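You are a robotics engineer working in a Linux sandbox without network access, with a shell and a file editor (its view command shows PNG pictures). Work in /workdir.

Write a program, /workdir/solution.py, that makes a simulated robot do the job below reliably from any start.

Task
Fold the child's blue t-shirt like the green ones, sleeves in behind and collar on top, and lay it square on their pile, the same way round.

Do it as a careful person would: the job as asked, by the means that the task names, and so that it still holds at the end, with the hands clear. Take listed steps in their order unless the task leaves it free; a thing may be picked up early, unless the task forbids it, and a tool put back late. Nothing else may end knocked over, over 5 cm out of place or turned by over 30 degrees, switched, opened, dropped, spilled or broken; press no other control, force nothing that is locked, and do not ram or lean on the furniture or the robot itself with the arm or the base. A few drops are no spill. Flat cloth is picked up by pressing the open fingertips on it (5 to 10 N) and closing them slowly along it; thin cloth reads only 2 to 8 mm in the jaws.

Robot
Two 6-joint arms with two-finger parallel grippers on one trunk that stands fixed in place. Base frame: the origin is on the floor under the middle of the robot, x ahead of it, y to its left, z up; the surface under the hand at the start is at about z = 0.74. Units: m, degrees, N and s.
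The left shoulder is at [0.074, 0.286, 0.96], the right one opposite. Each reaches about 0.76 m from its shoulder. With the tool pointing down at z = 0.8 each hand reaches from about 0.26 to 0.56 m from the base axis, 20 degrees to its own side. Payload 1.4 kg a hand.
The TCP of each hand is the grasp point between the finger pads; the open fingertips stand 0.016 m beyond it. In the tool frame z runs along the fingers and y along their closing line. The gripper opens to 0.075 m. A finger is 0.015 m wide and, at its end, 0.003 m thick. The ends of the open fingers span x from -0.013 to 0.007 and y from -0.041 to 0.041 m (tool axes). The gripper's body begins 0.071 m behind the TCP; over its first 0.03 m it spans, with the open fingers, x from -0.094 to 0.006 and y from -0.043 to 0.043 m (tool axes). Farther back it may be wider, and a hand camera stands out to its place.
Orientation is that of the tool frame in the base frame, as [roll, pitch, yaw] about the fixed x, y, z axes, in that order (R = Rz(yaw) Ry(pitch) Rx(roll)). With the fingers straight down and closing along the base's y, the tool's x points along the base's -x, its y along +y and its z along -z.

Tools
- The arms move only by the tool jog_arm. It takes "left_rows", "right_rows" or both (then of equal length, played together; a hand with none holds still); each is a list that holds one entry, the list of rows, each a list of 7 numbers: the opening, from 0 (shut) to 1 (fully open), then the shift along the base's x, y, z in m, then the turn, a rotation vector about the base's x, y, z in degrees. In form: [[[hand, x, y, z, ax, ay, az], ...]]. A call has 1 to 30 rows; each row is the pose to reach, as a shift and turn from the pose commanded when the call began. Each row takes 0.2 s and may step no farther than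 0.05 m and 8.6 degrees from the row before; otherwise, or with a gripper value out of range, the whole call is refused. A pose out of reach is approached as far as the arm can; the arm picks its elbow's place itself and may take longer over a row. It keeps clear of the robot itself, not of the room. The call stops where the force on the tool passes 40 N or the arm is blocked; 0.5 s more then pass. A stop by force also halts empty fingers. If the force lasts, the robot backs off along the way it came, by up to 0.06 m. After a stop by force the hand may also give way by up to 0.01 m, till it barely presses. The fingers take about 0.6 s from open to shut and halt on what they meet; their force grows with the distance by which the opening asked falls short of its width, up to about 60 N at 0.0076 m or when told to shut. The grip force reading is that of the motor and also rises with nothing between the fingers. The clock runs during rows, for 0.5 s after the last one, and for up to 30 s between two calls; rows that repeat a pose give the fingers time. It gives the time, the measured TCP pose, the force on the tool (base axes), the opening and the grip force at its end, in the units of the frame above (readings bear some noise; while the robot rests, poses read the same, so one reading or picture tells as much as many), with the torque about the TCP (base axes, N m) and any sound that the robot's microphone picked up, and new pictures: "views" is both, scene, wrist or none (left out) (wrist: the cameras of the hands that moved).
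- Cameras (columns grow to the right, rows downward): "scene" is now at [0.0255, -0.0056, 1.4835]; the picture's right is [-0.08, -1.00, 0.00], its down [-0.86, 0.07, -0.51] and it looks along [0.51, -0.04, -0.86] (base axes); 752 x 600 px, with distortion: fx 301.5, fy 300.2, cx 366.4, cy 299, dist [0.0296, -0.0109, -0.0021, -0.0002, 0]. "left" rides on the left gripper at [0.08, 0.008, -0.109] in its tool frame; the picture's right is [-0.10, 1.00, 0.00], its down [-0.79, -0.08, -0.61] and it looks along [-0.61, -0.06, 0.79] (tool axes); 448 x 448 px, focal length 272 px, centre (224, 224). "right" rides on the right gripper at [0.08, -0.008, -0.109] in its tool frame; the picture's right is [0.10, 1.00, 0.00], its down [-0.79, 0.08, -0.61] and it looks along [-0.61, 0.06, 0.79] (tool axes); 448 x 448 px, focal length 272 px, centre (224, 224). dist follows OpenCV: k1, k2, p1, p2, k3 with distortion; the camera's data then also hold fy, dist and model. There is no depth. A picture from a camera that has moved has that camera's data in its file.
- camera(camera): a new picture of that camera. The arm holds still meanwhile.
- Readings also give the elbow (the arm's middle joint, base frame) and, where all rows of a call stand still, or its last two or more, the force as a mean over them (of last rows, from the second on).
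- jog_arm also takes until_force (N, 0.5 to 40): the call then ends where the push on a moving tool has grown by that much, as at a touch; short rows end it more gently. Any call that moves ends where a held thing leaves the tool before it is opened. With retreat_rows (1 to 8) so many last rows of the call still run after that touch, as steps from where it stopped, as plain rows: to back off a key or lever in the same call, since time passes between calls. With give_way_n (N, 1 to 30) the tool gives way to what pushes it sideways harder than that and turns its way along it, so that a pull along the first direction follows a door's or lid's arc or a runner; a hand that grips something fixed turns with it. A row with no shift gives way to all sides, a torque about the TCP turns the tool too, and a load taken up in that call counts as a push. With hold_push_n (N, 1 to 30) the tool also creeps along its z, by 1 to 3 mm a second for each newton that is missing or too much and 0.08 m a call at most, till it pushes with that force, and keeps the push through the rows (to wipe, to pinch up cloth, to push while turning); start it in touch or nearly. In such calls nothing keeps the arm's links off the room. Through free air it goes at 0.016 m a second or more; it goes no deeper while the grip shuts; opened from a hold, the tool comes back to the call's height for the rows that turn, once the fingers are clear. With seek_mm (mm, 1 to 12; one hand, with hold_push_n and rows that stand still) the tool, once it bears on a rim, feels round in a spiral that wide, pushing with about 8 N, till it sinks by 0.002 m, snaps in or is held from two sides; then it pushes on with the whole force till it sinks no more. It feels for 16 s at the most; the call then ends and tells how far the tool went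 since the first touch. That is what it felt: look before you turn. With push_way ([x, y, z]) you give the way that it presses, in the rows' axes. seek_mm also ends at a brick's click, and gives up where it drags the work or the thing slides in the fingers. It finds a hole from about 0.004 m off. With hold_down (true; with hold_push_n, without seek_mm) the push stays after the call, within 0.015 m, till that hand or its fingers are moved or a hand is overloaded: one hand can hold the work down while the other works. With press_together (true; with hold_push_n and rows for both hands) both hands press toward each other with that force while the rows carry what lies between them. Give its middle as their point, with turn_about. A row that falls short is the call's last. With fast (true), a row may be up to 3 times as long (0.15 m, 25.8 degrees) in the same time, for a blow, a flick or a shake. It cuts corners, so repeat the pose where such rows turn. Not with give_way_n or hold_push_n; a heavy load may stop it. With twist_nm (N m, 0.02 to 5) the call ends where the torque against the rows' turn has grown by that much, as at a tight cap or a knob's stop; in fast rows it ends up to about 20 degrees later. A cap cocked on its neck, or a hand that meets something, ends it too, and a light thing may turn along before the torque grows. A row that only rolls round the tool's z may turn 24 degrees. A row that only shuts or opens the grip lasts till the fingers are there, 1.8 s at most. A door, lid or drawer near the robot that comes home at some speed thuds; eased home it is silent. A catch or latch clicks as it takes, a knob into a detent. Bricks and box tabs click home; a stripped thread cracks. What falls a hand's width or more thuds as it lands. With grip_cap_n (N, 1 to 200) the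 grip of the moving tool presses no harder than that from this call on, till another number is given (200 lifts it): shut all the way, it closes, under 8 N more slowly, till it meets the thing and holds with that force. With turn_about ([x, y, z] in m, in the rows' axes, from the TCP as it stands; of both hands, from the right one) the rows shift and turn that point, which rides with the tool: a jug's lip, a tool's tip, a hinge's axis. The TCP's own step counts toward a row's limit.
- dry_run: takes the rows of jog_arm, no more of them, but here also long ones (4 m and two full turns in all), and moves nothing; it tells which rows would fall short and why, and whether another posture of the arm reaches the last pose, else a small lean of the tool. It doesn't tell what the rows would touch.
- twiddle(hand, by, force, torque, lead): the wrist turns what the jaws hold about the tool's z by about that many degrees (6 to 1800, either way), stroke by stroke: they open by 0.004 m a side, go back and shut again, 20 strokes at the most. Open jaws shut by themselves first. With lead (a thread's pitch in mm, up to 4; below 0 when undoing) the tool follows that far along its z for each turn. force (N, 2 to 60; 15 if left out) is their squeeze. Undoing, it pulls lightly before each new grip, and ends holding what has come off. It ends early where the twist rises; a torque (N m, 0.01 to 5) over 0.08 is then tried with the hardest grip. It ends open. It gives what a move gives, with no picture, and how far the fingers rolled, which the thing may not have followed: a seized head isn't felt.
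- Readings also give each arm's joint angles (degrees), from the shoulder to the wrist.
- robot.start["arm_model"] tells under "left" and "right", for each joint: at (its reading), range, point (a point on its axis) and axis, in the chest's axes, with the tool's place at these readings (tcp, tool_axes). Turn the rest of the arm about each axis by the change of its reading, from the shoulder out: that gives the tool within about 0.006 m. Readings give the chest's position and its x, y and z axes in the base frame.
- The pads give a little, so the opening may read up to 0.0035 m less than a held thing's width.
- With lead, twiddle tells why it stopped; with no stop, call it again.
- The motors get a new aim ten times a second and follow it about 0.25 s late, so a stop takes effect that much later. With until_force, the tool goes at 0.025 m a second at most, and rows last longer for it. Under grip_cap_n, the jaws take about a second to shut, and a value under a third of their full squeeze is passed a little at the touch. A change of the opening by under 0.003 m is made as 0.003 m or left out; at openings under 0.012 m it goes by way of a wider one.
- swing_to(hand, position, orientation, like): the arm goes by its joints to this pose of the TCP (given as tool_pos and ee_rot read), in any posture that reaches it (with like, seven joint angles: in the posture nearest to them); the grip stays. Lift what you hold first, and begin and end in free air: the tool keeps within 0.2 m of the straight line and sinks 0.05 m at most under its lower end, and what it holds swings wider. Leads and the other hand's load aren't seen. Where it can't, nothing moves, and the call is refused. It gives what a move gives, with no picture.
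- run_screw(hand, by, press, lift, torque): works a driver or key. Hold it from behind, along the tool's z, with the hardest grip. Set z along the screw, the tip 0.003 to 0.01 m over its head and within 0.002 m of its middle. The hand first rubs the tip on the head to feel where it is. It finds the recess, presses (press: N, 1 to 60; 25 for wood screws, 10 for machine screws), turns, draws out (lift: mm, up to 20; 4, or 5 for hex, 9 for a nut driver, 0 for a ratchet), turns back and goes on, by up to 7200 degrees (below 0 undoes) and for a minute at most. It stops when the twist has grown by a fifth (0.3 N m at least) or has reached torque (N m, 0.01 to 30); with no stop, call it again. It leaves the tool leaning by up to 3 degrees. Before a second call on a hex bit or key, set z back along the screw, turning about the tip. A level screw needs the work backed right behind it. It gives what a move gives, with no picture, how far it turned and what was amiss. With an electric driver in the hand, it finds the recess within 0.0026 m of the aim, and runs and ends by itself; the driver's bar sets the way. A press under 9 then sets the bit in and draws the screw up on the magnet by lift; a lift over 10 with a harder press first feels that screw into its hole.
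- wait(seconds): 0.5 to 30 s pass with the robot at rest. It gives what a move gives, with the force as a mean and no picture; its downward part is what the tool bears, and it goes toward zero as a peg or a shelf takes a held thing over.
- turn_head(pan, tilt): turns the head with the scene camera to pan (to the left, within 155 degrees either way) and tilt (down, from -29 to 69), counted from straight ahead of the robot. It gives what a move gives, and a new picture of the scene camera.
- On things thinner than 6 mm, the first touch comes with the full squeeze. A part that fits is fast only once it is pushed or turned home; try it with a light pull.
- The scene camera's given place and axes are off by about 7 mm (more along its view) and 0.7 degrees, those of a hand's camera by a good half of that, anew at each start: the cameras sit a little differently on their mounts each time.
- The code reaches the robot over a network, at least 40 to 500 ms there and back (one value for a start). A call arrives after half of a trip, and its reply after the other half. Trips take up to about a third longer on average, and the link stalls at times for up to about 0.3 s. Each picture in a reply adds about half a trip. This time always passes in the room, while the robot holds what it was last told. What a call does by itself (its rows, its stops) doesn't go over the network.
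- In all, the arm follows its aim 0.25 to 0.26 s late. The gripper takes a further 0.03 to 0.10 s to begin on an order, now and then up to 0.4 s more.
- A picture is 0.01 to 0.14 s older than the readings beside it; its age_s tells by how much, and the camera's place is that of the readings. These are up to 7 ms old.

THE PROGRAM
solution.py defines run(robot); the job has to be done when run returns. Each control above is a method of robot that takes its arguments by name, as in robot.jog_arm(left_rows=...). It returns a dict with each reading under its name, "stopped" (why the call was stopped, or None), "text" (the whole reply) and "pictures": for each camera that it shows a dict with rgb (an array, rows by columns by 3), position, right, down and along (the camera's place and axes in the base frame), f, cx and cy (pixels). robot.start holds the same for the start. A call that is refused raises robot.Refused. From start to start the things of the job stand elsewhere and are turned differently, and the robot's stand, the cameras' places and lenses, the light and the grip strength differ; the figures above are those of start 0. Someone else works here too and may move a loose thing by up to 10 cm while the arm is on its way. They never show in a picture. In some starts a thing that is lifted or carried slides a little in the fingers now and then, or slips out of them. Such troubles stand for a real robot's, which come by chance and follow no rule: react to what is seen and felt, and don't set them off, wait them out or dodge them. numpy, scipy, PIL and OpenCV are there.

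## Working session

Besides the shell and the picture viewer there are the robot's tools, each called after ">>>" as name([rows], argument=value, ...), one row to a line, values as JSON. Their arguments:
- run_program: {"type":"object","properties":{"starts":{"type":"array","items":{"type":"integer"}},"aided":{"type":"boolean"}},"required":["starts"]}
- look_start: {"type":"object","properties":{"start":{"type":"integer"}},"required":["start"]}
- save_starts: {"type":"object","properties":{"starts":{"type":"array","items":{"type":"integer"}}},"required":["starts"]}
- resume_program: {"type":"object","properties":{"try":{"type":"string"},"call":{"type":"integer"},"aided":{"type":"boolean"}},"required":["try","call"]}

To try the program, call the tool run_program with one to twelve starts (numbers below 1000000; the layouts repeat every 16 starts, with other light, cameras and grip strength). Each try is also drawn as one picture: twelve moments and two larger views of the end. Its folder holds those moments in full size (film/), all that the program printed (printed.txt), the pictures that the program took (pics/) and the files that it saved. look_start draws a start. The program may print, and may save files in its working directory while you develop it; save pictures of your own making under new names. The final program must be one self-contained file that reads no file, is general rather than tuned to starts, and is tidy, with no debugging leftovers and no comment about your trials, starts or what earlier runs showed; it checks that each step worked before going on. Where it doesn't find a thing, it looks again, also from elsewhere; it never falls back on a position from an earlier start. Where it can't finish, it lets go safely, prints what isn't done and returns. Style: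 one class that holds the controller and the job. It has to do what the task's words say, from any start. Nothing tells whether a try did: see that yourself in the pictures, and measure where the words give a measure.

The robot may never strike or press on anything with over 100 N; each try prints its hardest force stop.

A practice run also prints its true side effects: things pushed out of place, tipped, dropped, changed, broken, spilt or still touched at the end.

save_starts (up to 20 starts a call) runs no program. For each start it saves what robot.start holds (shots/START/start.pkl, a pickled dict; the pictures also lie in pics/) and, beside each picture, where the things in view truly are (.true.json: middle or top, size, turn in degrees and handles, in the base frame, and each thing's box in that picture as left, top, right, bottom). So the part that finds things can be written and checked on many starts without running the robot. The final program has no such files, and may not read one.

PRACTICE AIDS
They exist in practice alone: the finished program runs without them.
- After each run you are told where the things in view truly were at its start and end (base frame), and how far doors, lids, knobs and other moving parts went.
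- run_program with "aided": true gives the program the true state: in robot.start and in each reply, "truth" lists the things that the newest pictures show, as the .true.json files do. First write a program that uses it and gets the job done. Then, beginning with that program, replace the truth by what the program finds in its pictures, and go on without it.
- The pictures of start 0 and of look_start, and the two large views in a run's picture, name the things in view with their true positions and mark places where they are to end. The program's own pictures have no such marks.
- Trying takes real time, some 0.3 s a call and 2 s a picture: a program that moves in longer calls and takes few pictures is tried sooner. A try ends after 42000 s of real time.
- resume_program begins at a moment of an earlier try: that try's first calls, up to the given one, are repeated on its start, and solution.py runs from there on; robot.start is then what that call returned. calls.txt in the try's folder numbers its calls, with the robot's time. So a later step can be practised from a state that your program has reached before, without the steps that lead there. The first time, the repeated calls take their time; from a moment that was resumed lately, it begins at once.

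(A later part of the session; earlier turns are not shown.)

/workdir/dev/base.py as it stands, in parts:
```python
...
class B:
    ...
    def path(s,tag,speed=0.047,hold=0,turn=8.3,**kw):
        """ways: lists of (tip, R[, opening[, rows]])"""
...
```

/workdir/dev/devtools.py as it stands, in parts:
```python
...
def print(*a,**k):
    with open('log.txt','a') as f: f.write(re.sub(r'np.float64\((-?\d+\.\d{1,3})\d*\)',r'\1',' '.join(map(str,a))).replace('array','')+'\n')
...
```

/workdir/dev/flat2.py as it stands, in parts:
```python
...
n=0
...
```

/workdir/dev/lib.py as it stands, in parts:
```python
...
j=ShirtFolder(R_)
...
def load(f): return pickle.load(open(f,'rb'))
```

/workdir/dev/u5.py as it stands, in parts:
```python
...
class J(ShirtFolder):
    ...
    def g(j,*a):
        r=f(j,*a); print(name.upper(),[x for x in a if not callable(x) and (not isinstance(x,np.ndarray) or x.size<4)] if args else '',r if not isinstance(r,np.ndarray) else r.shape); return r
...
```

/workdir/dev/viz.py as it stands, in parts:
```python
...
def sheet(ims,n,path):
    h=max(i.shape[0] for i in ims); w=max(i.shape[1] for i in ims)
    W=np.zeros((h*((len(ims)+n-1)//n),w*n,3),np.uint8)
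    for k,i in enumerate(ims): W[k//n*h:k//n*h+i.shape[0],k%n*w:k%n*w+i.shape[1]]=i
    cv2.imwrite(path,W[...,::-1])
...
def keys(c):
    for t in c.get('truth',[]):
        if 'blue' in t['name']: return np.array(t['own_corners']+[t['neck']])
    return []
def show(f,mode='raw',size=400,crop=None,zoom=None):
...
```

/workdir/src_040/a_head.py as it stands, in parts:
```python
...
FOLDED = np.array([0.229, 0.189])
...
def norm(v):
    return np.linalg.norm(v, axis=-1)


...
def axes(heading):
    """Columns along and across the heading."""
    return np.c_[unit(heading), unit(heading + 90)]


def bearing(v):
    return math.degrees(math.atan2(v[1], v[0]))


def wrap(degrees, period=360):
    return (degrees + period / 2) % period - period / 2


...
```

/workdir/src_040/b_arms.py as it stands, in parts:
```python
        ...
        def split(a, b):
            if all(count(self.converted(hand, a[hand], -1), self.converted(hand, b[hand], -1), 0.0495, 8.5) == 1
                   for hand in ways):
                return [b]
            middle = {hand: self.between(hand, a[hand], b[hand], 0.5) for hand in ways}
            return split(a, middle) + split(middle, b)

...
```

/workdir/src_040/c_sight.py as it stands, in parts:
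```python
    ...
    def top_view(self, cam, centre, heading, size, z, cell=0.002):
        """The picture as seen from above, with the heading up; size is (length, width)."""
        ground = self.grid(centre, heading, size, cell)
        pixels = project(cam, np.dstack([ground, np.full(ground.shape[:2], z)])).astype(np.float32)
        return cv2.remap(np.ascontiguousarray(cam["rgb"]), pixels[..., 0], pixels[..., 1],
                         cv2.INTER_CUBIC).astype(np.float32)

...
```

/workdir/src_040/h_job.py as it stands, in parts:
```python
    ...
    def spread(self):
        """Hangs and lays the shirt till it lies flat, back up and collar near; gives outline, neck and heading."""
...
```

```bash
cd /workdir && cat dev/devtools.py dev/lanes.py dev/lib.py dev/viz.py; ls runs/040_start73 | head -30; ls runs/040_start73 | wc -l; df -h /workdir | tail -1
```

```text
import time, pickle, sys
np.set_printoptions(precision=3,suppress=True,linewidth=160)
def print(*a,**k):
    with open('log.txt','a') as f: f.write(re.sub(r'np.float64\((-?\d+\.\d{1,3})\d*\)',r'\1',' '.join(map(str,a))).replace('array','')+'\n')
class Tap:
    """logs calls, keeps pictures and state"""
    def __init__(s,robot): s.r=robot; s.start=robot.start; s.Refused=robot.Refused; s.n=0; s.t0=time.time(); s.job=None; s.tag=''
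    def who(s):
        f=sys._getframe(2); names=[]
        while f and len(names)<2:
            if f.f_code.co_name not in('move','carry','survey','<dictcomp>','look','photo'): names.append(f.f_code.co_name)
            f=f.f_back
        return names
    def jog_arm(s,**k):
        rep=s.r.jog_arm(**k); j=s.job; j.reading=rep
        o=f"{'<'.join(s.who())} t={rep['t']:.1f} w={time.time()-s.t0:.0f}"+(f" STOP={rep['stopped']}" if rep['stopped'] else '')
        for h in HANDS:
            if h+'_rows' in k: o+=f" |{h[0]} {j.tip(h)} e{np.round(1000*(j.tip(h)-j.aim[h][0])).astype(int)} F{np.round(rep[h+'_force']).astype(int)} w{rep[h+'_gripper_width']*1000:.1f}"
        print(o)
        for l in rep['text'].split('\n'):
            if not l.startswith(('t:','left_','right_','chest','head pan','left joints','right joints','truth','stopped')): print('     >',l[:200])
        s.dump(rep['t']); return rep
    def dump(s,t):
        d={k:(tuple(v) if isinstance(v,Place) else v) for k,v in vars(s.job).items() if k not in('robot','reading','cam','background') and not callable(v)}
        with open('state.pkl','ab') as f: pickle.dump((t,d),f)
    def camera(s,camera):
        rep=s.r.camera(camera=camera); j=s.job; s.n+=1; c=rep['pictures'][camera]
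        if s.who()[0] in('show_hand',): return rep
        if s.who()[0]=='has_moved' and not j.__dict__.get('keep'): return rep
        if camera=='scene' and hasattr(j,'corrected'): c=j.corrected(c,j.camera_error)
        tr=rep.get('truth',[]); tr=tr['things'] if isinstance(tr,dict) else tr
        pickle.dump(dict(c,truth=tr,tips={h:j.tip(h) for h in HANDS},Rs={h:j.pose(h)[1] for h in HANDS},open=dict(j.opening),table=j.table,pile=j.pile and tuple(j.pile),origin=j.origin),open(f'p{s.n:03d}_{camera}_{s.tag or s.who()[0]}.pkl','wb')); s.tag=''
        s.truth=tr
        for t in tr:
            if 'blue' in t['name']: s.K=np.array(t['own_corners']+[t['neck']]); s.blue=t; print(f'   pic{s.n} truth',s.K.tolist(),t['lies_open'],t['top_z'],[(u['centre'][:2],u['yaw']+90) for u in tr if 'green' in u['name']])
        s.dump(j.reading['t']); return rep
    def dry_run(s,**k):
        try: rep=s.r.dry_run(**k)
        except s.Refused as e: print('     dry refused',e); raise
        if 'every row' not in rep['text']: print('     dry',rep['text'][:130])
        return rep
    def __getattr__(s,k): return getattr(s.r,k)
def begin(robot,cls):
    tap=Tap(robot); j=tap.job=cls(tap)
    if 'STATE' in globals(): vars(j).update(pickle.loads(bytes.fromhex(STATE)))
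    for k in('pile','home'):
        if getattr(j,k): setattr(j,k,Place(*getattr(j,k)[:2]))
    return j
def snap(j,tag,cam='scene'):
    j.robot.tag=tag; c=j.robot.camera(cam)['pictures'][cam]
    return j.corrected(c,j.camera_error) if cam=='scene' else c
def check(j,ways,tag=''):
    rows=j.rows(ways); print('   check',tag,len(rows),'clear',round(min(j.clearance(r) for r in rows),3),'slack',[round(min(j.slack(h,*r[h][:2]) for r in rows)) for h in ways])
"""lanes.py RUN SIZE PATTERN [starts]: one row per lane"""
import sys,glob,re; sys.path.insert(0,'/workdir/dev'); import viz,numpy as np
run,size,pat=sys.argv[1],int(sys.argv[2]),sys.argv[3]; rows=[]; import os; Z=os.environ.get('Z')
for d in sorted(glob.glob(f'/workdir/runs/{run}_*')):
    if len(sys.argv)>4 and d.split('start')[-1] not in sys.argv[4:]: continue
    rows.append([viz.show(f,'top',size,zoom=Z) for f in sorted(glob.glob(d+'/p*scene*.pkl')) if re.search(pat,f.split('/')[-1])])
n=min(max(map(len,rows)),2000//size); blank=np.zeros((size,size,3),np.uint8)
viz.sheet([i for r in rows for i in (r[-n:]+[blank]*n)[:n]],n,'/workdir/tmp/r.png')
import sys,glob,pickle,numpy as np,cv2
sys.path.insert(0,'/workdir/dev'); import viz
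exec(''.join(open(f).read() for f in sorted(glob.glob('/workdir/src/[a-y]_*.py'))))
np.set_printoptions(precision=3,suppress=True,linewidth=160)
class R_: start=pickle.load(open('/workdir/shots/0/start.pkl','rb'))
j=ShirtFolder(R_)
import __main__; __main__.Pile=namedtuple("Pile","centre heading length width"); __main__.Place=Place
def load(f): return pickle.load(open(f,'rb'))
import numpy as np, cv2, pickle, json
def project(cam,P):
    d=np.asarray(P,float)-cam['position']
    z=d@np.array(cam['along']); x=d@np.array(cam['right'])/z; y=d@np.array(cam['down'])/z
    if 'dist' in cam:
        k1,k2,p1,p2,k3=cam['dist']; r2=np.minimum(x*x+y*y,4); g=1+k1*r2+k2*r2**2+k3*r2**3
        x,y=x*g+2*p1*x*y+p2*(r2+2*x*x),y*g+p1*(r2+2*y*y)+2*p2*x*y
    return np.stack([cam['cx']+cam['f']*x,cam['cy']+cam.get('fy',cam['f'])*y],-1)
def top(cam,z=0.742,res=0.002,xr=(-0.1,1.0),yr=(-0.9,0.8)):
    X,Y=np.meshgrid(np.arange(xr[1],xr[0],-res),np.arange(yr[1],yr[0],-res),indexing='ij')
    uv=project(cam,np.stack([X,Y,np.full_like(X,z)],-1)).astype(np.float32)
    return cv2.remap(np.ascontiguousarray(cam['rgb']),uv[...,0],uv[...,1],cv2.INTER_CUBIC), (lambda p:(int(round((yr[1]-p[1])/res)),int(round((xr[1]-p[0])/res))))
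def load(png):
    c=json.load(open(png[:-4]+'.json')); c['rgb']=cv2.imread(png)[...,::-1]; return c
def sheet(ims,n,path):
    h=max(i.shape[0] for i in ims); w=max(i.shape[1] for i in ims)
    W=np.zeros((h*((len(ims)+n-1)//n),w*n,3),np.uint8)
    for k,i in enumerate(ims): W[k//n*h:k//n*h+i.shape[0],k%n*w:k%n*w+i.shape[1]]=i
    cv2.imwrite(path,W[...,::-1])
COL=[(255,0,0),(255,140,0),(0,200,0),(0,255,255),(255,0,255)]
def keys(c):
    for t in c.get('truth',[]):
        if 'blue' in t['name']: return np.array(t['own_corners']+[t['neck']])
    return []
def show(f,mode='raw',size=400,crop=None,zoom=None):
    c=pickle.load(open(f,'rb')); K=keys(c)
    if mode=='top':
        if zoom:
            w=float(zoom); b=[t for t in c['truth'] if 'blue' in t['name']][0]; x,y=b['centre'][:2]
            im,px=top(c,z=b['centre'][2],res=w/size,xr=(x-w/2,x+w/2-1e-6),yr=(y-w/2,y+w/2-1e-6)); im=im.copy()
        else: im,px=top(c,res=0.75/size,xr=(0.15,0.9),yr=(-0.35,0.4) if crop is None else crop); im=im.copy()
        for k,col in zip(K,COL): cv2.circle(im,px(k),3,col,-1)
    else:
        im=np.ascontiguousarray(c['rgb']); o=np.zeros(2)
        if 'dist' in c:
            x0,y0,w=crop or (176,40,400); im=im[y0:y0+w,x0:x0+w]; o=np.array([x0,y0])
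        k_=size/im.shape[0]; im=cv2.resize(im,None,fx=k_,fy=k_,interpolation=cv2.INTER_CUBIC)
        for k,col in zip(K,COL): cv2.circle(im,tuple(((project(c,k)-o)*k_).astype(int).tolist()),3,col,-1)
        for h,t in c.get('tips',{}).items(): cv2.drawMarker(im,tuple(np.clip((project(c,t)-o)*k_,-1e4,1e4).astype(int).tolist()),(255,255,0),0,8)
    cv2.putText(im,f.split('/')[-2][-7:]+' '+f.split('/')[-1][:-4],(3,12),0,.42,(255,0,0),1)
    return im
if __name__=='__main__':
    import sys,glob
    n=int(sys.argv[1]); size=int(sys.argv[2]); ims=[]
    for a in sys.argv[3:]:
        mode='raw'
        if a.startswith('top:'): mode='top'; a=a[4:]
        for f in sorted(glob.glob(a)): ims.append(show(f,mode,size))
    sheet(ims,n,'/workdir/tmp/r.png')
calls.txt
film
film.png
log.txt
p001_scene_prepare.pkl
p022_scene_sight_pile.pkl
p023_scene_prepare.pkl
p024_scene_sight_pile.pkl
p025_scene_spread.pkl
p027_scene_sight_pile.pkl
p028_scene_spread.pkl
p030_scene_turn_over.pkl
p031_scene_sight_pile.pkl
p032_scene_spread.pkl
p034_scene_turn_over.pkl
p035_scene_sight_pile.pkl
p036_scene_spread.pkl
p038_scene_fold_sides.pkl
p040_scene_fold_sides.pkl
p042_scene_fold_sides.pkl
p044_scene_fold_sides.pkl
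p046_scene_fold_collar.pkl
p047_scene_work.pkl
p048_scene_stack.pkl
p049_scene_sight_pile.pkl
p051_scene_sight_pile.pkl
p053_scene_sight_pile.pkl
p054_scene_stack.pkl
p056_scene_stack.pkl
p057_scene_sight_pile.pkl
38
/dev/vda        252G  4.5G   77G   6% /
```

```bash
cd /workdir && Z=0.52 python dev/lanes.py 040 240 'fold_sides|work|stack' 73 74 75 76 78
```

```text
(no output)
```

View /workdir/tmp/r.png

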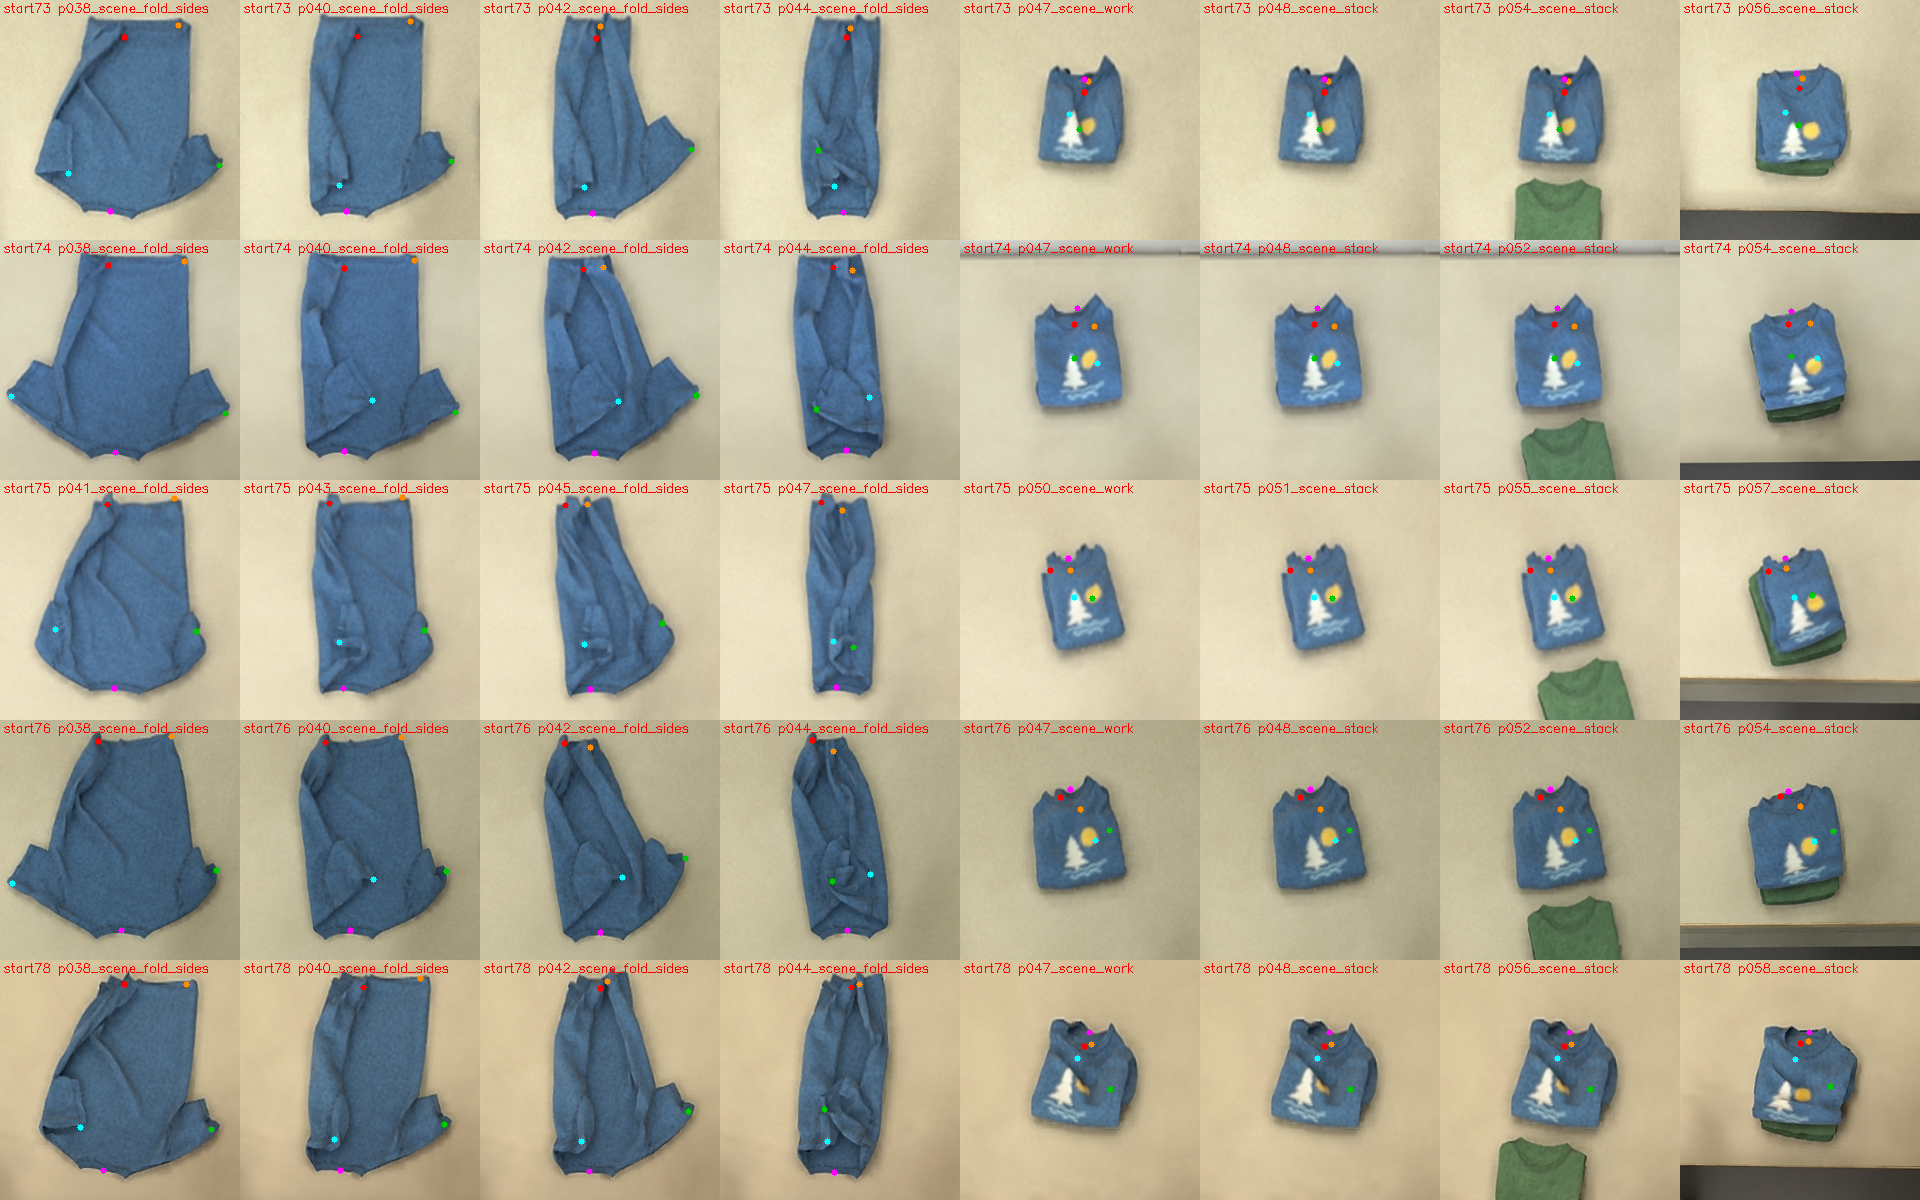

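```bash
cd /workdir && cat > dev/end.py <<'E'
"""end.py RUN: the true end states"""
import sys,glob; exec(open('/workdir/dev/lib.py').read())
for d in sorted(glob.glob(f'/workdir/runs/{sys.argv[1]}_*')):
    F=sorted(glob.glob(d+'/p*scene*.pkl'))
    if not F: continue
    c0,c=load(F[0]),load(F[-1])
    print(d[-7:],F[-1].split('/')[-1])
    for t in c['truth']: print('   ',{k:v for k,v in t.items() if k not in('box',)})
    break
E
python dev/end.py 040; cat runs/040_start73/log.txt | tail -40; cat runs/040_start73/printed.txt 2>/dev/null | tail; ls runs/040_start73 | tail -12
```

```text
start64 p059_scene_sight_pile.pkl
    {'name': 'blue t-shirt', 'centre': [0.514, -0.507, 0.796], 'corners': [[0.459, -0.614, 0.793], [0.638, -0.552, 0.794], [0.579, -0.4, 0.783], [0.397, -0.444, 0.797]], 'top_z': 0.819, 'own_corners': [[0.585, -0.448, 0.797], [0.609, -0.509, 0.796], [0.552, -0.516, 0.787], [0.533, -0.563, 0.803]], 'lies_open': 0.25, 'neck': [0.61, -0.466, 0.784]}
    {'name': 'folded green t-shirt', 'centre': [0.505, -0.498, 0.771], 'size': [0.189, 0.229, 0.021], 'yaw': -71.0, 'tilt': 0, 'foot_top_z': [0.761, 0.782]}
    {'name': 'folded green t-shirt', 'centre': [0.511, -0.492, 0.75], 'size': [0.189, 0.229, 0.021], 'yaw': -73.0, 'tilt': 0, 'foot_top_z': [0.738, 0.762]}
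push_pile<g t=287.2 w=2580 |r [0.377 0.15  0.826] e[-1  0  4] F[ -8 -11  -1] w75.0
push_pile<g t=293.9 w=2707 |r [ 0.446 -0.258  0.76 ] e[  1 -12   8] F[-5 -3  3] w75.0
push_pile<g t=295.5 w=2715 |r [ 0.444 -0.248  0.84 ] e[ 0 -2 -2] F[-1  0 -3] w75.0
PUSH_PILE [Place(centre=([ 0.461, -0.376]), heading=0.378)] Place(centre=([ 0.461, -0.376]), heading=0.379)
rest<sight_pile t=300.2 w=2719 |r [ 0.197 -0.549  0.979] e[-3  1 -1] F[-2  4 -3] w75.0
   pic59 truth [[0.502, -0.368, 0.799], [0.525, -0.376, 0.799], [0.421, -0.369, 0.787], [0.45, -0.34, 0.791], [0.534, -0.363, 0.791]] 0.26 0.821 [([0.448, -0.364], 0.0), ([0.434, -0.297], 1.0)]
SIGHT_PILE  Place(centre=([ 0.418, -0.339]), heading=-82.985)
     dry right hand would fall short: row 15, 16, 17, 18, 19, 20, 21, 22, 23, 24, 25, 26 (row 15: the arm would meet the robot's body; shor
     dry right hand would fall short: row 15, 16, 17, 18, 19, 20, 21, 22, 23, 24, 25, 26, 27 (row 15: the arm would meet the robot's body; 
     dry right hand would fall short: row 15, 16, 17, 18, 19, 20, 21, 22, 23, 24, 25, 26 (row 15: the arm would meet the robot's body; shor
     dry right hand would fall short: row 15, 16, 17, 18, 19, 20, 21, 22, 23, 24, 25, 26 (row 15: the arm would meet the robot's body; shor
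     dry right hand would fall short: row 16, 17, 20, 21, 22, 23, 24, 25, 26, 27 (row 16: the arm would meet the robot's body; short by 0.0
     dry right hand would fall short: row 15, 16, 17, 18, 19, 20, 21, 22, 23, 24, 25, 26 (row 15: the arm would meet the robot's body; shor
     dry right hand would fall short: row 21, 22, 23, 24, 25 (row 21: the arm would meet the robot's body; short by 0.037 m and 7.0 degrees
     dry right hand would fall short: row 16, 17, 20, 21, 22, 23, 24, 25, 26 (row 16: the arm would meet the robot's body; short by 0.031 m
     dry right hand would fall short: row 12, 13, 14, 15, 16, 17 (row 12: the arm would meet the robot's body; short by 0.005 m and 0.0 deg
     dry right hand would fall short: row 12, 13, 14, 15, 16, 17 (row 12: the arm would meet the robot's body; short by 0.005 m and 0.0 deg
     dry right hand would fall short: row 15, 16, 17, 18, 19, 20, 21, 22, 23, 24, 25, 26 (row 15: the arm would meet the robot's body; shor
     dry right hand would fall short: row 15, 16, 17, 18, 19, 20, 21, 22, 23, 24, 25 (row 15: the arm would meet the robot's body; short by
push_pile<g t=307.6 w=2732 |r [ 0.411 -0.185  0.824] e[0 0 2] F[1 1 1] w75.0
push_pile<g t=313.3 w=2805 |r [ 0.316 -0.402  0.839] e[-2  2 -3] F[ 1  1 -2] w75.0
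PUSH_PILE [Place(centre=([ 0.461, -0.376]), heading=0.378)] Place(centre=([ 0.418, -0.514]), heading=-43.539)
rest<sight_pile t=315.5 w=2806 |r [ 0.199 -0.548  0.98 ] e[-1  2  0] F[-2  4 -2] w75.0
   pic61 truth [[0.535, -0.434, 0.799], [0.556, -0.421, 0.798], [0.482, -0.494, 0.786], [0.479, -0.453, 0.791], [0.552, -0.406, 0.79]] 0.26 0.821 [([0.434, -0.442], 49.0), ([0.496, -0.471], 48.0)]
SIGHT_PILE  Place(centre=([ 0.459, -0.476]), heading=-37.150)
push_pile<g t=319.6 w=2812 |r [ 0.428 -0.624  0.824] e[ 0 -1  2] F[ 1 -1  0] w75.0
push_pile<g t=324.3 w=2886 |r [ 0.524 -0.527  0.837] e[ 0  2 -5] F[-1  2 -1] w75.0
PUSH_PILE [Place(centre=([ 0.461, -0.376]), heading=0.378)] Place(centre=([ 0.477, -0.391]), heading=-7.366)
rest<sight_pile t=326.7 w=2888 |r [ 0.2   -0.552  0.982] e[ 0 -2  2] F[ 4 -4  1] w75.0
   pic63 truth [[0.547, -0.329, 0.799], [0.563, -0.31, 0.798], [0.516, -0.403, 0.786], [0.5, -0.365, 0.791], [0.554, -0.297, 0.79]] 0.26 0.821 [([0.453, -0.372], 68.0), ([0.521, -0.377], 67.0)]
SIGHT_PILE  Place(centre=([ 0.486, -0.393]), heading=-18.400)
push_pile<g t=331.1 w=2893 |r [ 0.636 -0.432  0.826] e[0 0 4] F[-14   3  -1] w75.0
push_pile<g t=335.6 w=2970 |r [ 0.609 -0.397  0.839] e[-1 -1 -3] F[12 -1  0] w75.0
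PUSH_PILE [Place(centre=([ 0.461, -0.376]), heading=0.378)] Place(centre=([ 0.461, -0.376]), heading=-11.442)
rest<sight_pile t=338.8 w=2972 |r [ 0.2   -0.551  0.977] e[ 0 -1 -3] F[ 0  0 -1] w75.0
   pic65 truth [[0.497, -0.317, 0.799], [0.51, -0.296, 0.797], [0.482, -0.396, 0.786], [0.459, -0.362, 0.791], [0.499, -0.284, 0.79]] 0.26 0.821 [([0.426, -0.37], 72.0), ([0.481, -0.37], 78.0)]
SIGHT_PILE  Place(centre=([ 0.456, -0.389]), heading=-15.541)
RETURN_PILE  True
Not done: the shirt does not lie neat and square on the pile
END Place(centre=([ 0.456, -0.389]), heading=-15.541) Place(centre=([ 0.461, -0.376]), heading=0.378)
p053_scene_sight_pile.pkl
p054_scene_stack.pkl
p056_scene_stack.pkl
p057_scene_sight_pile.pkl
p059_scene_sight_pile.pkl
p061_scene_sight_pile.pkl
p063_scene_sight_pile.pkl
p065_scene_sight_pile.pkl
pics
printed.txt
solution.py
state.pkl
```

```bash
cd /workdir && cat > dev/end.py <<'E'
"""end.py RUN: the true end states"""
import sys,glob; exec(open('/workdir/dev/lib.py').read())
for d in sorted(glob.glob(f'/workdir/runs/{sys.argv[1]}_*')):
    F=sorted(glob.glob(d+'/p*scene*.pkl'))
    if not F: continue
    c0,c=load(F[0]),load(F[-1])
    G0=[t for t in c0['truth'] if 'green' in t['name']]; G=[t for t in c['truth'] if 'green' in t['name']]; B=[t for t in c['truth'] if 'blue' in t['name']]
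    if not G or not B: print(d[-7:],'no truth'); continue
    B=B[0]; g=G[0]; A=axes(g['yaw']+90); loc=lambda P:np.round((np.array(P)[...,:2]-g['centre'][:2])@A*1000).astype(int).tolist()
    print(d[-7:],'corners',sorted(loc(B['corners'])),'neck',loc(B['neck']),'ctr',loc(B['centre']),'top',B['top_z'],B['lies_open'],'| greens',[(round(float(norm(np.array(a['centre'][:2])-b['centre'][:2]))*1000),wrap(a['yaw']-b['yaw'])) for a,b in zip(G,G0)],'low',loc(G[-1]['centre']),G[-1]['yaw']-g['yaw'])
E
python dev/end.py 040; cat runs/040_start64/printed.txt | tail -5; ls runs/040_start64/film
```

```text
start64 corners [[-85, 86], [-81, -95], [102, 69], [108, -94]] neck [110, -4] ctr [6, -11] top 0.819 0.25 | greens [(14, 5.0), (17, 5.0)] low [8, 4] -2.0
start65 no truth
start66 corners [[-80, 88], [-76, -96], [100, 82], [119, -78]] neck [117, 12] ctr [8, -6] top 0.82 0.25 | greens [(13, 1.0), (9, 2.0)] low [5, 9] -2.0
start67 corners [[-100, 83], [-96, -76], [100, -79], [102, 68]] neck [104, -8] ctr [-10, -6] top 0.821 0.25 | greens [] low [0, 0] 0.0
start68 corners [[-84, 66], [-67, -84], [98, 106], [133, -31]] neck [102, 12] ctr [7, -1] top 0.821 0.24 | greens [(29, 3.0)] low [-1, 3] -3.0
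start69 no truth
start71 corners [[-101, 83], [-93, -90], [94, -66], [97, 70]] neck [97, 14] ctr [-10, 1] top 0.821 0.24 | greens [(17, 11.0), (19, 10.0)] low [6, 9] -4.0
start73 corners [[-87, 15], [-68, -153], [100, 30], [131, -109]] neck [104, -43] ctr [4, -64] top 0.821 0.26 | greens [(36, 68.0), (20, 77.0)] low [17, -52] 6.0
start74 corners [[-99, -83], [-94, 92], [87, -90], [90, 80]] neck [99, -8] ctr [-9, -3] top 0.82 0.25 | greens [(19, 3.0), (20, 2.0)] low [2, 7] -3.0
start75 corners [[-96, 74], [-83, -74], [95, -68], [107, 46]] neck [91, 4] ctr [-5, -1] top 0.823 0.21 | greens [(5, 4.0), (13, 3.0)] low [6, 5] -3.0
start76 corners [[-86, -90], [-84, 93], [94, 83], [107, -86]] neck [111, 2] ctr [2, -9] top 0.817 0.27 | greens [(1, -14.0), (2, -10.0)] low [-6, 5] 1.0
start78 corners [[-102, 91], [-88, -96], [57, -110], [80, 89]] neck [99, -7] ctr [-7, 0] top 0.827 0.27 | greens [(13, 3.0), (14, 3.0)] low [3, 11] -3.0
00_0s.png
01_22s.png
02_59s.png
03_84s.png
04_121s.png
05_186s.png
06_214s.png
07_255s.png
08_276s.png
09_293s.png
10_344s.png
11_352s.png
```

View /workdir/runs/040_start74/film.png

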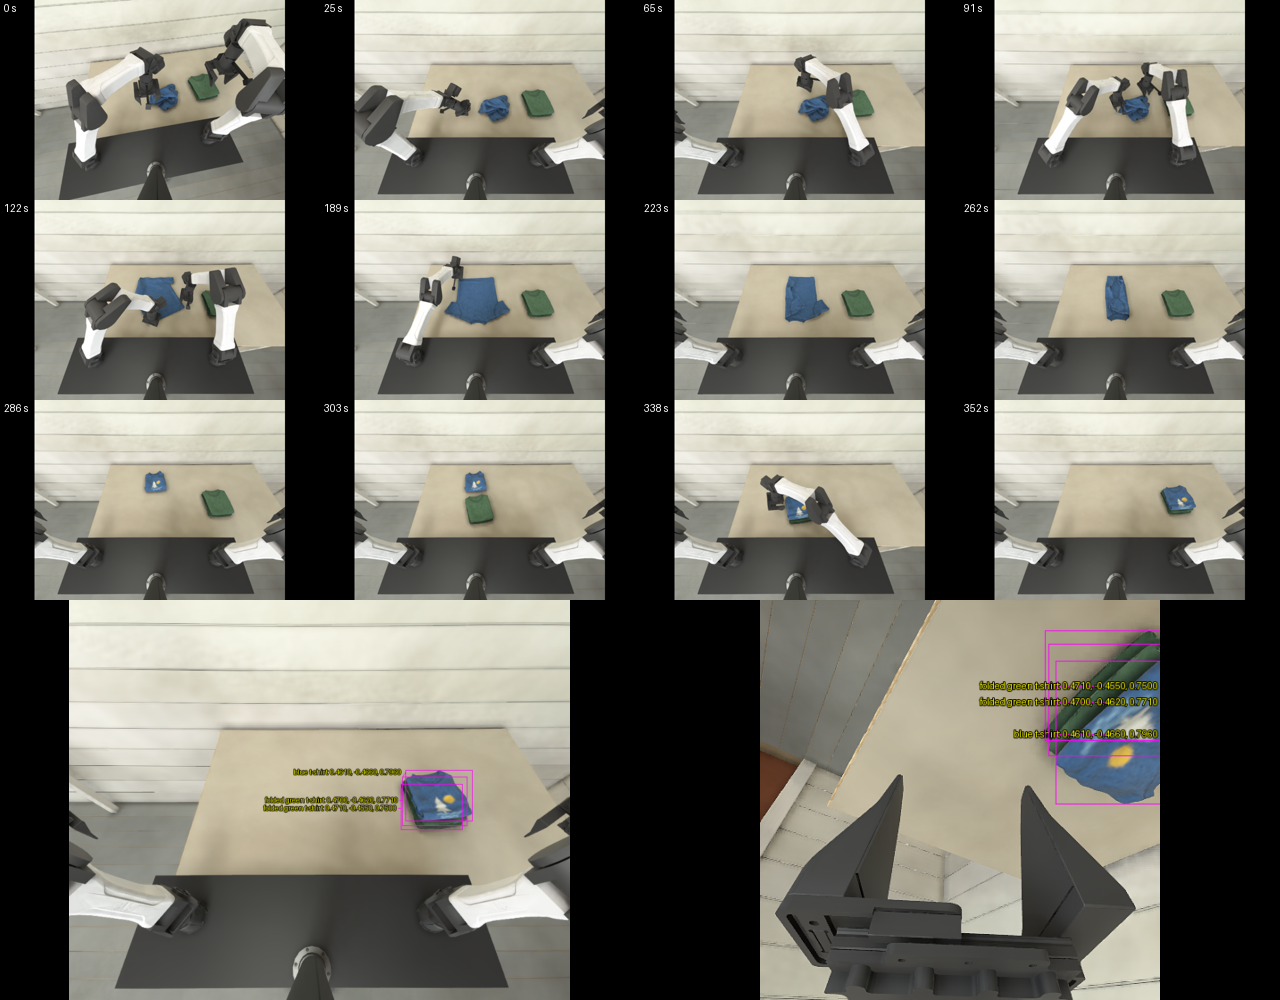

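```bash
cd /workdir && cat > dev/ov.py <<'E'
"""ov.py RUN REGEX: top views in the top green's frame, with true outline"""
import sys,glob,re; exec(open('/workdir/dev/lib.py').read())
ims=[]
for d in sorted(glob.glob(f'/workdir/runs/{sys.argv[1]}_*')):
    F=[f for f in sorted(glob.glob(d+'/p*scene*.pkl')) if re.search(sys.argv[2],f.split('/')[-1])]
    if not F: continue
    c=load(F[-1]); G=[t for t in c['truth'] if 'green' in t['name']]; B=[t for t in c['truth'] if 'blue' in t['name']]
    if G and B: ctr,hd=np.array(G[0]['centre'][:2]),G[0]['yaw']+90
    elif c.get('pile'): ctr,hd=c['pile']
    else: continue
    S=0.34; cell=S/400
    im=np.clip(j.top_view(c,ctr,hd,(S,S),0.795,cell),0,255).astype(np.uint8).copy()
    px=lambda p:tuple(np.round((S/2-((np.array(p)[:2]-ctr)@axes(hd))[::-1])/cell).astype(int).tolist())
    R=[px(ctr+axes(hd)@(FOLDED/2*s)) for s in([1,1],[1,-1],[-1,-1],[-1,1])]
    cv2.polylines(im,[np.array(R)],True,(255,255,0),1)
    if B:
        for p in B[0]['corners']: cv2.circle(im,px(p),3,(255,255,255),-1)
        for p,col in zip(viz.keys(c),viz.COL): cv2.circle(im,px(p),3,col,-1)
    cv2.putText(im,d[-7:]+' '+F[-1].split('/')[-1][:-4],(3,12),0,.42,(255,0,0),1); ims.append(im)
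viz.sheet(ims,4 if len(ims)>10 else 5,'/workdir/tmp/r.png')
E
python dev/ov.py 040 stack; for s in 64 66 67 68 71 73 74 75 76 78; do echo $s $(grep MEASURE runs/040_start$s/log.txt | sed 's/.*heading=//' | sed -n '1p;$p'); done
```

```text
64 7.776), ([0.235, 0.188]), 0.785) 13.267), ([0.218, 0.19 ]), 0.845)
66 3.667), ([0.214, 0.196]), 0.835) 9.792), ([0.215, 0.198]), 0.878)
67 12.481), ([0.218, 0.184]), 0.857) 15.725), ([0.217, 0.195]), 0.867)
68 5.341), ([0.24 , 0.168]), 0.841) 18.550), ([0.217, 0.187]), 0.848)
71 7.059), ([0.229, 0.178]), 0.834) 11.064), ([0.219, 0.181]), 0.862)
73 -3.306), ([0.229, 0.177]), 0.812) 4.326), ([0.203, 0.199]), 0.889)
74 6.827), ([0.237, 0.19 ]), 0.822) 9.794), ([0.216, 0.194]), 0.886)
75 13.282), ([0.213, 0.158]), 0.861) 13.788), ([0.213, 0.165]), 0.853)
76 10.412), ([0.228, 0.196]), 0.813) 9.796), ([0.213, 0.201]), 0.873)
78 -14.280), ([0.229, 0.211]), 0.799) -5.106), ([0.208, 0.215]), 0.857)
```

View /workdir/tmp/r.png

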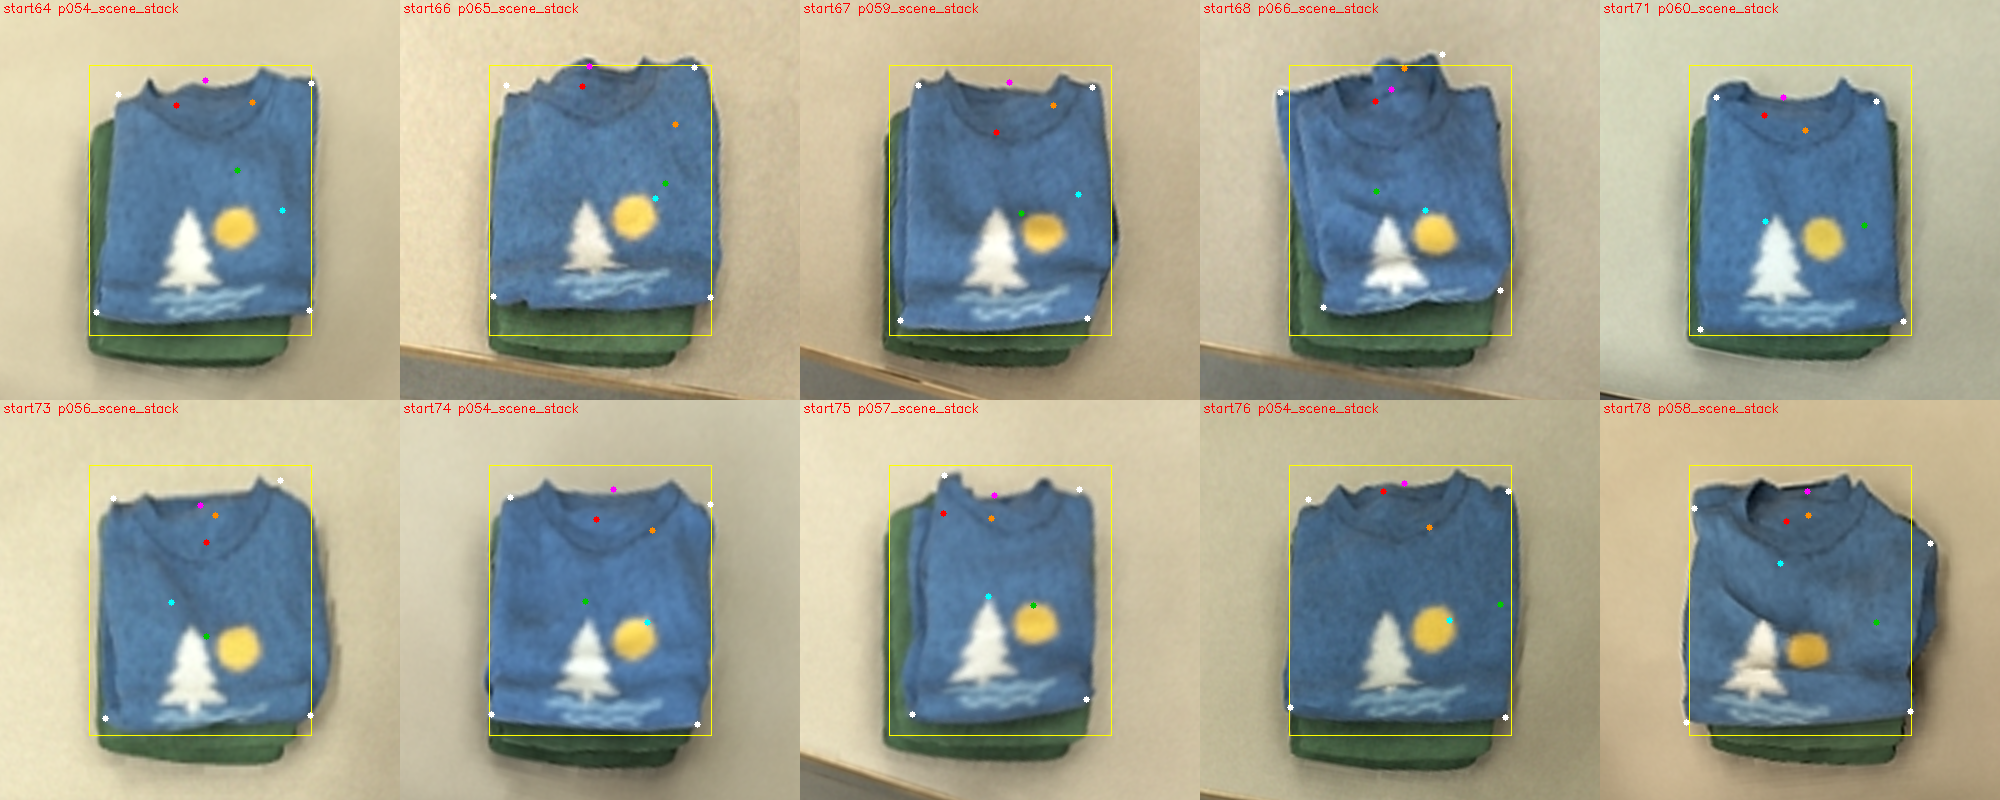

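```bash
cd /workdir && cat > dev/len.py <<'E'
import sys,glob,re; exec(open('/workdir/dev/lib.py').read())
for d in sorted(glob.glob(f'/workdir/runs/{sys.argv[1]}_*')):
    print(d[-7:])
    for f in sorted(glob.glob(d+'/p*scene*.pkl')):
        if not re.search('work|stack',f.split('/')[-1]): continue
        c=load(f); B=[t for t in c['truth'] if 'blue' in t['name']][0]
        C=np.array(B['corners']); n=np.array(B['neck']); k=np.argsort(-norm(C[:,:2]-n[:2]))[:2]; a,b=sorted(C[k].tolist(),key=lambda p:p[1]); a,b=np.array(a),np.array(b)
        hd=bearing(b-a)-90; m=(a+b)[:2]/2; loc=lambda P:np.round((np.array(P)[...,:2]-m)@axes(hd)*1000).astype(int).tolist()
        print('   ',f.split('/')[-1][:18],m,round(hd),'w',round(norm(a-b)*1000),'neck',loc(n),'hem',loc(B['own_corners'][:2]),'sh',loc(np.delete(C,k,0)),'top',B['top_z'])
E
python dev/len.py 040 | awk '!s[$2$3$4$5$6$7$8$9$10$11]++ || NF==1'
```

```text
start64
    p047_scene_work.pk [0.579 0.014] 3 w 184 neck [202, -6] hem [[167, 22], [155, -23]] sh [[203, -69], [200, 63]] top 0.786
    p054_scene_stack.p [ 0.318 -0.041] 14 w 181 neck [196, -3] hem [[175, 22], [177, -43]] sh [[193, -94], [185, 71]] top 0.819
start65
start66
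    p051_scene_work.pk [0.587 0.007] 1 w 191 neck [195, 10] hem [[172, 23], [140, -44]] sh [[203, -65], [193, 74]] top 0.781
    p058_scene_stack.p [0.582 0.005] 3 w 186 neck [195, 18] hem [[174, 30], [143, -44]] sh [[205, -59], [187, 86]] top 0.779
    p065_scene_stack.p [ 0.335 -0.03 ] 8 w 185 neck [195, 12] hem [[179, 18], [147, -62]] sh [[195, -78], [179, 82]] top 0.821
start67
    p052_scene_work.pk [0.589 0.002] 10 w 159 neck [206, -16] hem [[153, -9], [174, -48]] sh [[203, -77], [206, 58]] top 0.782
    p059_scene_stack.p [ 0.338 -0.071] 16 w 159 neck [201, -16] hem [[159, -4], [181, -53]] sh [[196, -86], [200, 62]] top 0.822
start68
    p049_scene_work.pk [ 0.579 -0.002] 5 w 151 neck [202, 0] hem [[159, -1], [178, -26]] sh [[197, -69], [189, 74]] top 0.786
    p056_scene_stack.p [ 0.577 -0.002] 4 w 147 neck [198, 12] hem [[161, 3], [180, -20]] sh [[197, -60], [186, 80]] top 0.786
    p061_scene_stack.p [ 0.573 -0.003] 5 w 148 neck [195, 16] hem [[162, 1], [180, -21]] sh [[191, -67], [185, 79]] top 0.787
    p066_scene_stack.p [ 0.341 -0.046] 16 w 151 neck [179, 0] hem [[170, 15], [195, -12]] sh [[204, -46], [186, 95]] top 0.821
start69
start71
    p053_scene_work.pk [ 0.539 -0.03 ] 8 w 174 neck [201, 4] hem [[177, 23], [161, -6]] sh [[192, -71], [203, 59]] top 0.781
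    p060_scene_stack.p [ 0.268 -0.076] 13 w 173 neck [194, 7] hem [[180, 24], [166, -10]] sh [[187, -71], [197, 64]] top 0.821
start73
    p047_scene_work.pk [0.55  0.025] -5 w 166 neck [173, -6] hem [[144, -8], [168, -16]] sh [[189, -74], [182, 68]] top 0.794
    p056_scene_stack.p [0.292 0.016] 0 w 174 neck [181, 4] hem [[148, -1], [171, -9]] sh [[200, -64], [187, 78]] top 0.822
start74
    p047_scene_work.pk [0.564 0.   ] 6 w 175 neck [202, -10] hem [[169, 1], [159, -42]] sh [[197, -75], [194, 73]] top 0.782
    p054_scene_stack.p [ 0.306 -0.038] 11 w 175 neck [196, -6] hem [[170, 7], [163, -41]] sh [[187, -90], [185, 81]] top 0.82
start75
    p050_scene_work.pk [ 0.562 -0.038] 19 w 158 neck [179, -10] hem [[168, 33], [154, -6]] sh [[178, -78], [205, 29]] top 0.787
    p057_scene_stack.p [ 0.309 -0.103] 22 w 149 neck [180, -11] hem [[168, 33], [160, -7]] sh [[179, -83], [200, 30]] top 0.823
start76
    p047_scene_work.pk [0.567 0.006] 7 w 186 neck [199, 6] hem [[183, 29], [153, -10]] sh [[191, -76], [184, 75]] top 0.785
    p054_scene_stack.p [ 0.316 -0.036] 8 w 183 neck [194, 3] hem [[186, 21], [158, -19]] sh [[191, -85], [177, 84]] top 0.819
start78
    p047_scene_work.pk [0.53  0.041] -9 w 190 neck [195, -9] hem [[164, -2], [172, -16]] sh [[171, -89], [187, 79]] top 0.792
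    p058_scene_stack.p [0.278 0.083] -3 w 190 neck [191, -17] hem [[167, 2], [171, -17]] sh [[142, -119], [181, 80]] top 0.826
```

```bash
cd /workdir && Z=0.56 python dev/lanes.py 040 330 'spread' 64 66 67 68 71 73 74 75 76 78 >/dev/null; python - <<'E'
import sys,glob; sys.path.insert(0,'/workdir/dev'); import viz
ims=[]
for s in (64,65,66,67,68,71,73,74,75,76,78):
    F=sorted(glob.glob(f'/workdir/runs/040_start{s}/p*spread.pkl')); ims.append(viz.show(F[-1],'top',330,zoom=0.56))
for s in (48,50,51,52,54,55,57,58,59,60):
    F=sorted(glob.glob(f'/workdir/runs/039_start{s}/p*spread.pkl'))
    if F: ims.append(viz.show(F[-1],'top',330,zoom=0.56))
viz.sheet(ims,6,'/workdir/tmp/r.png')
E
```

```text
(no output)
```

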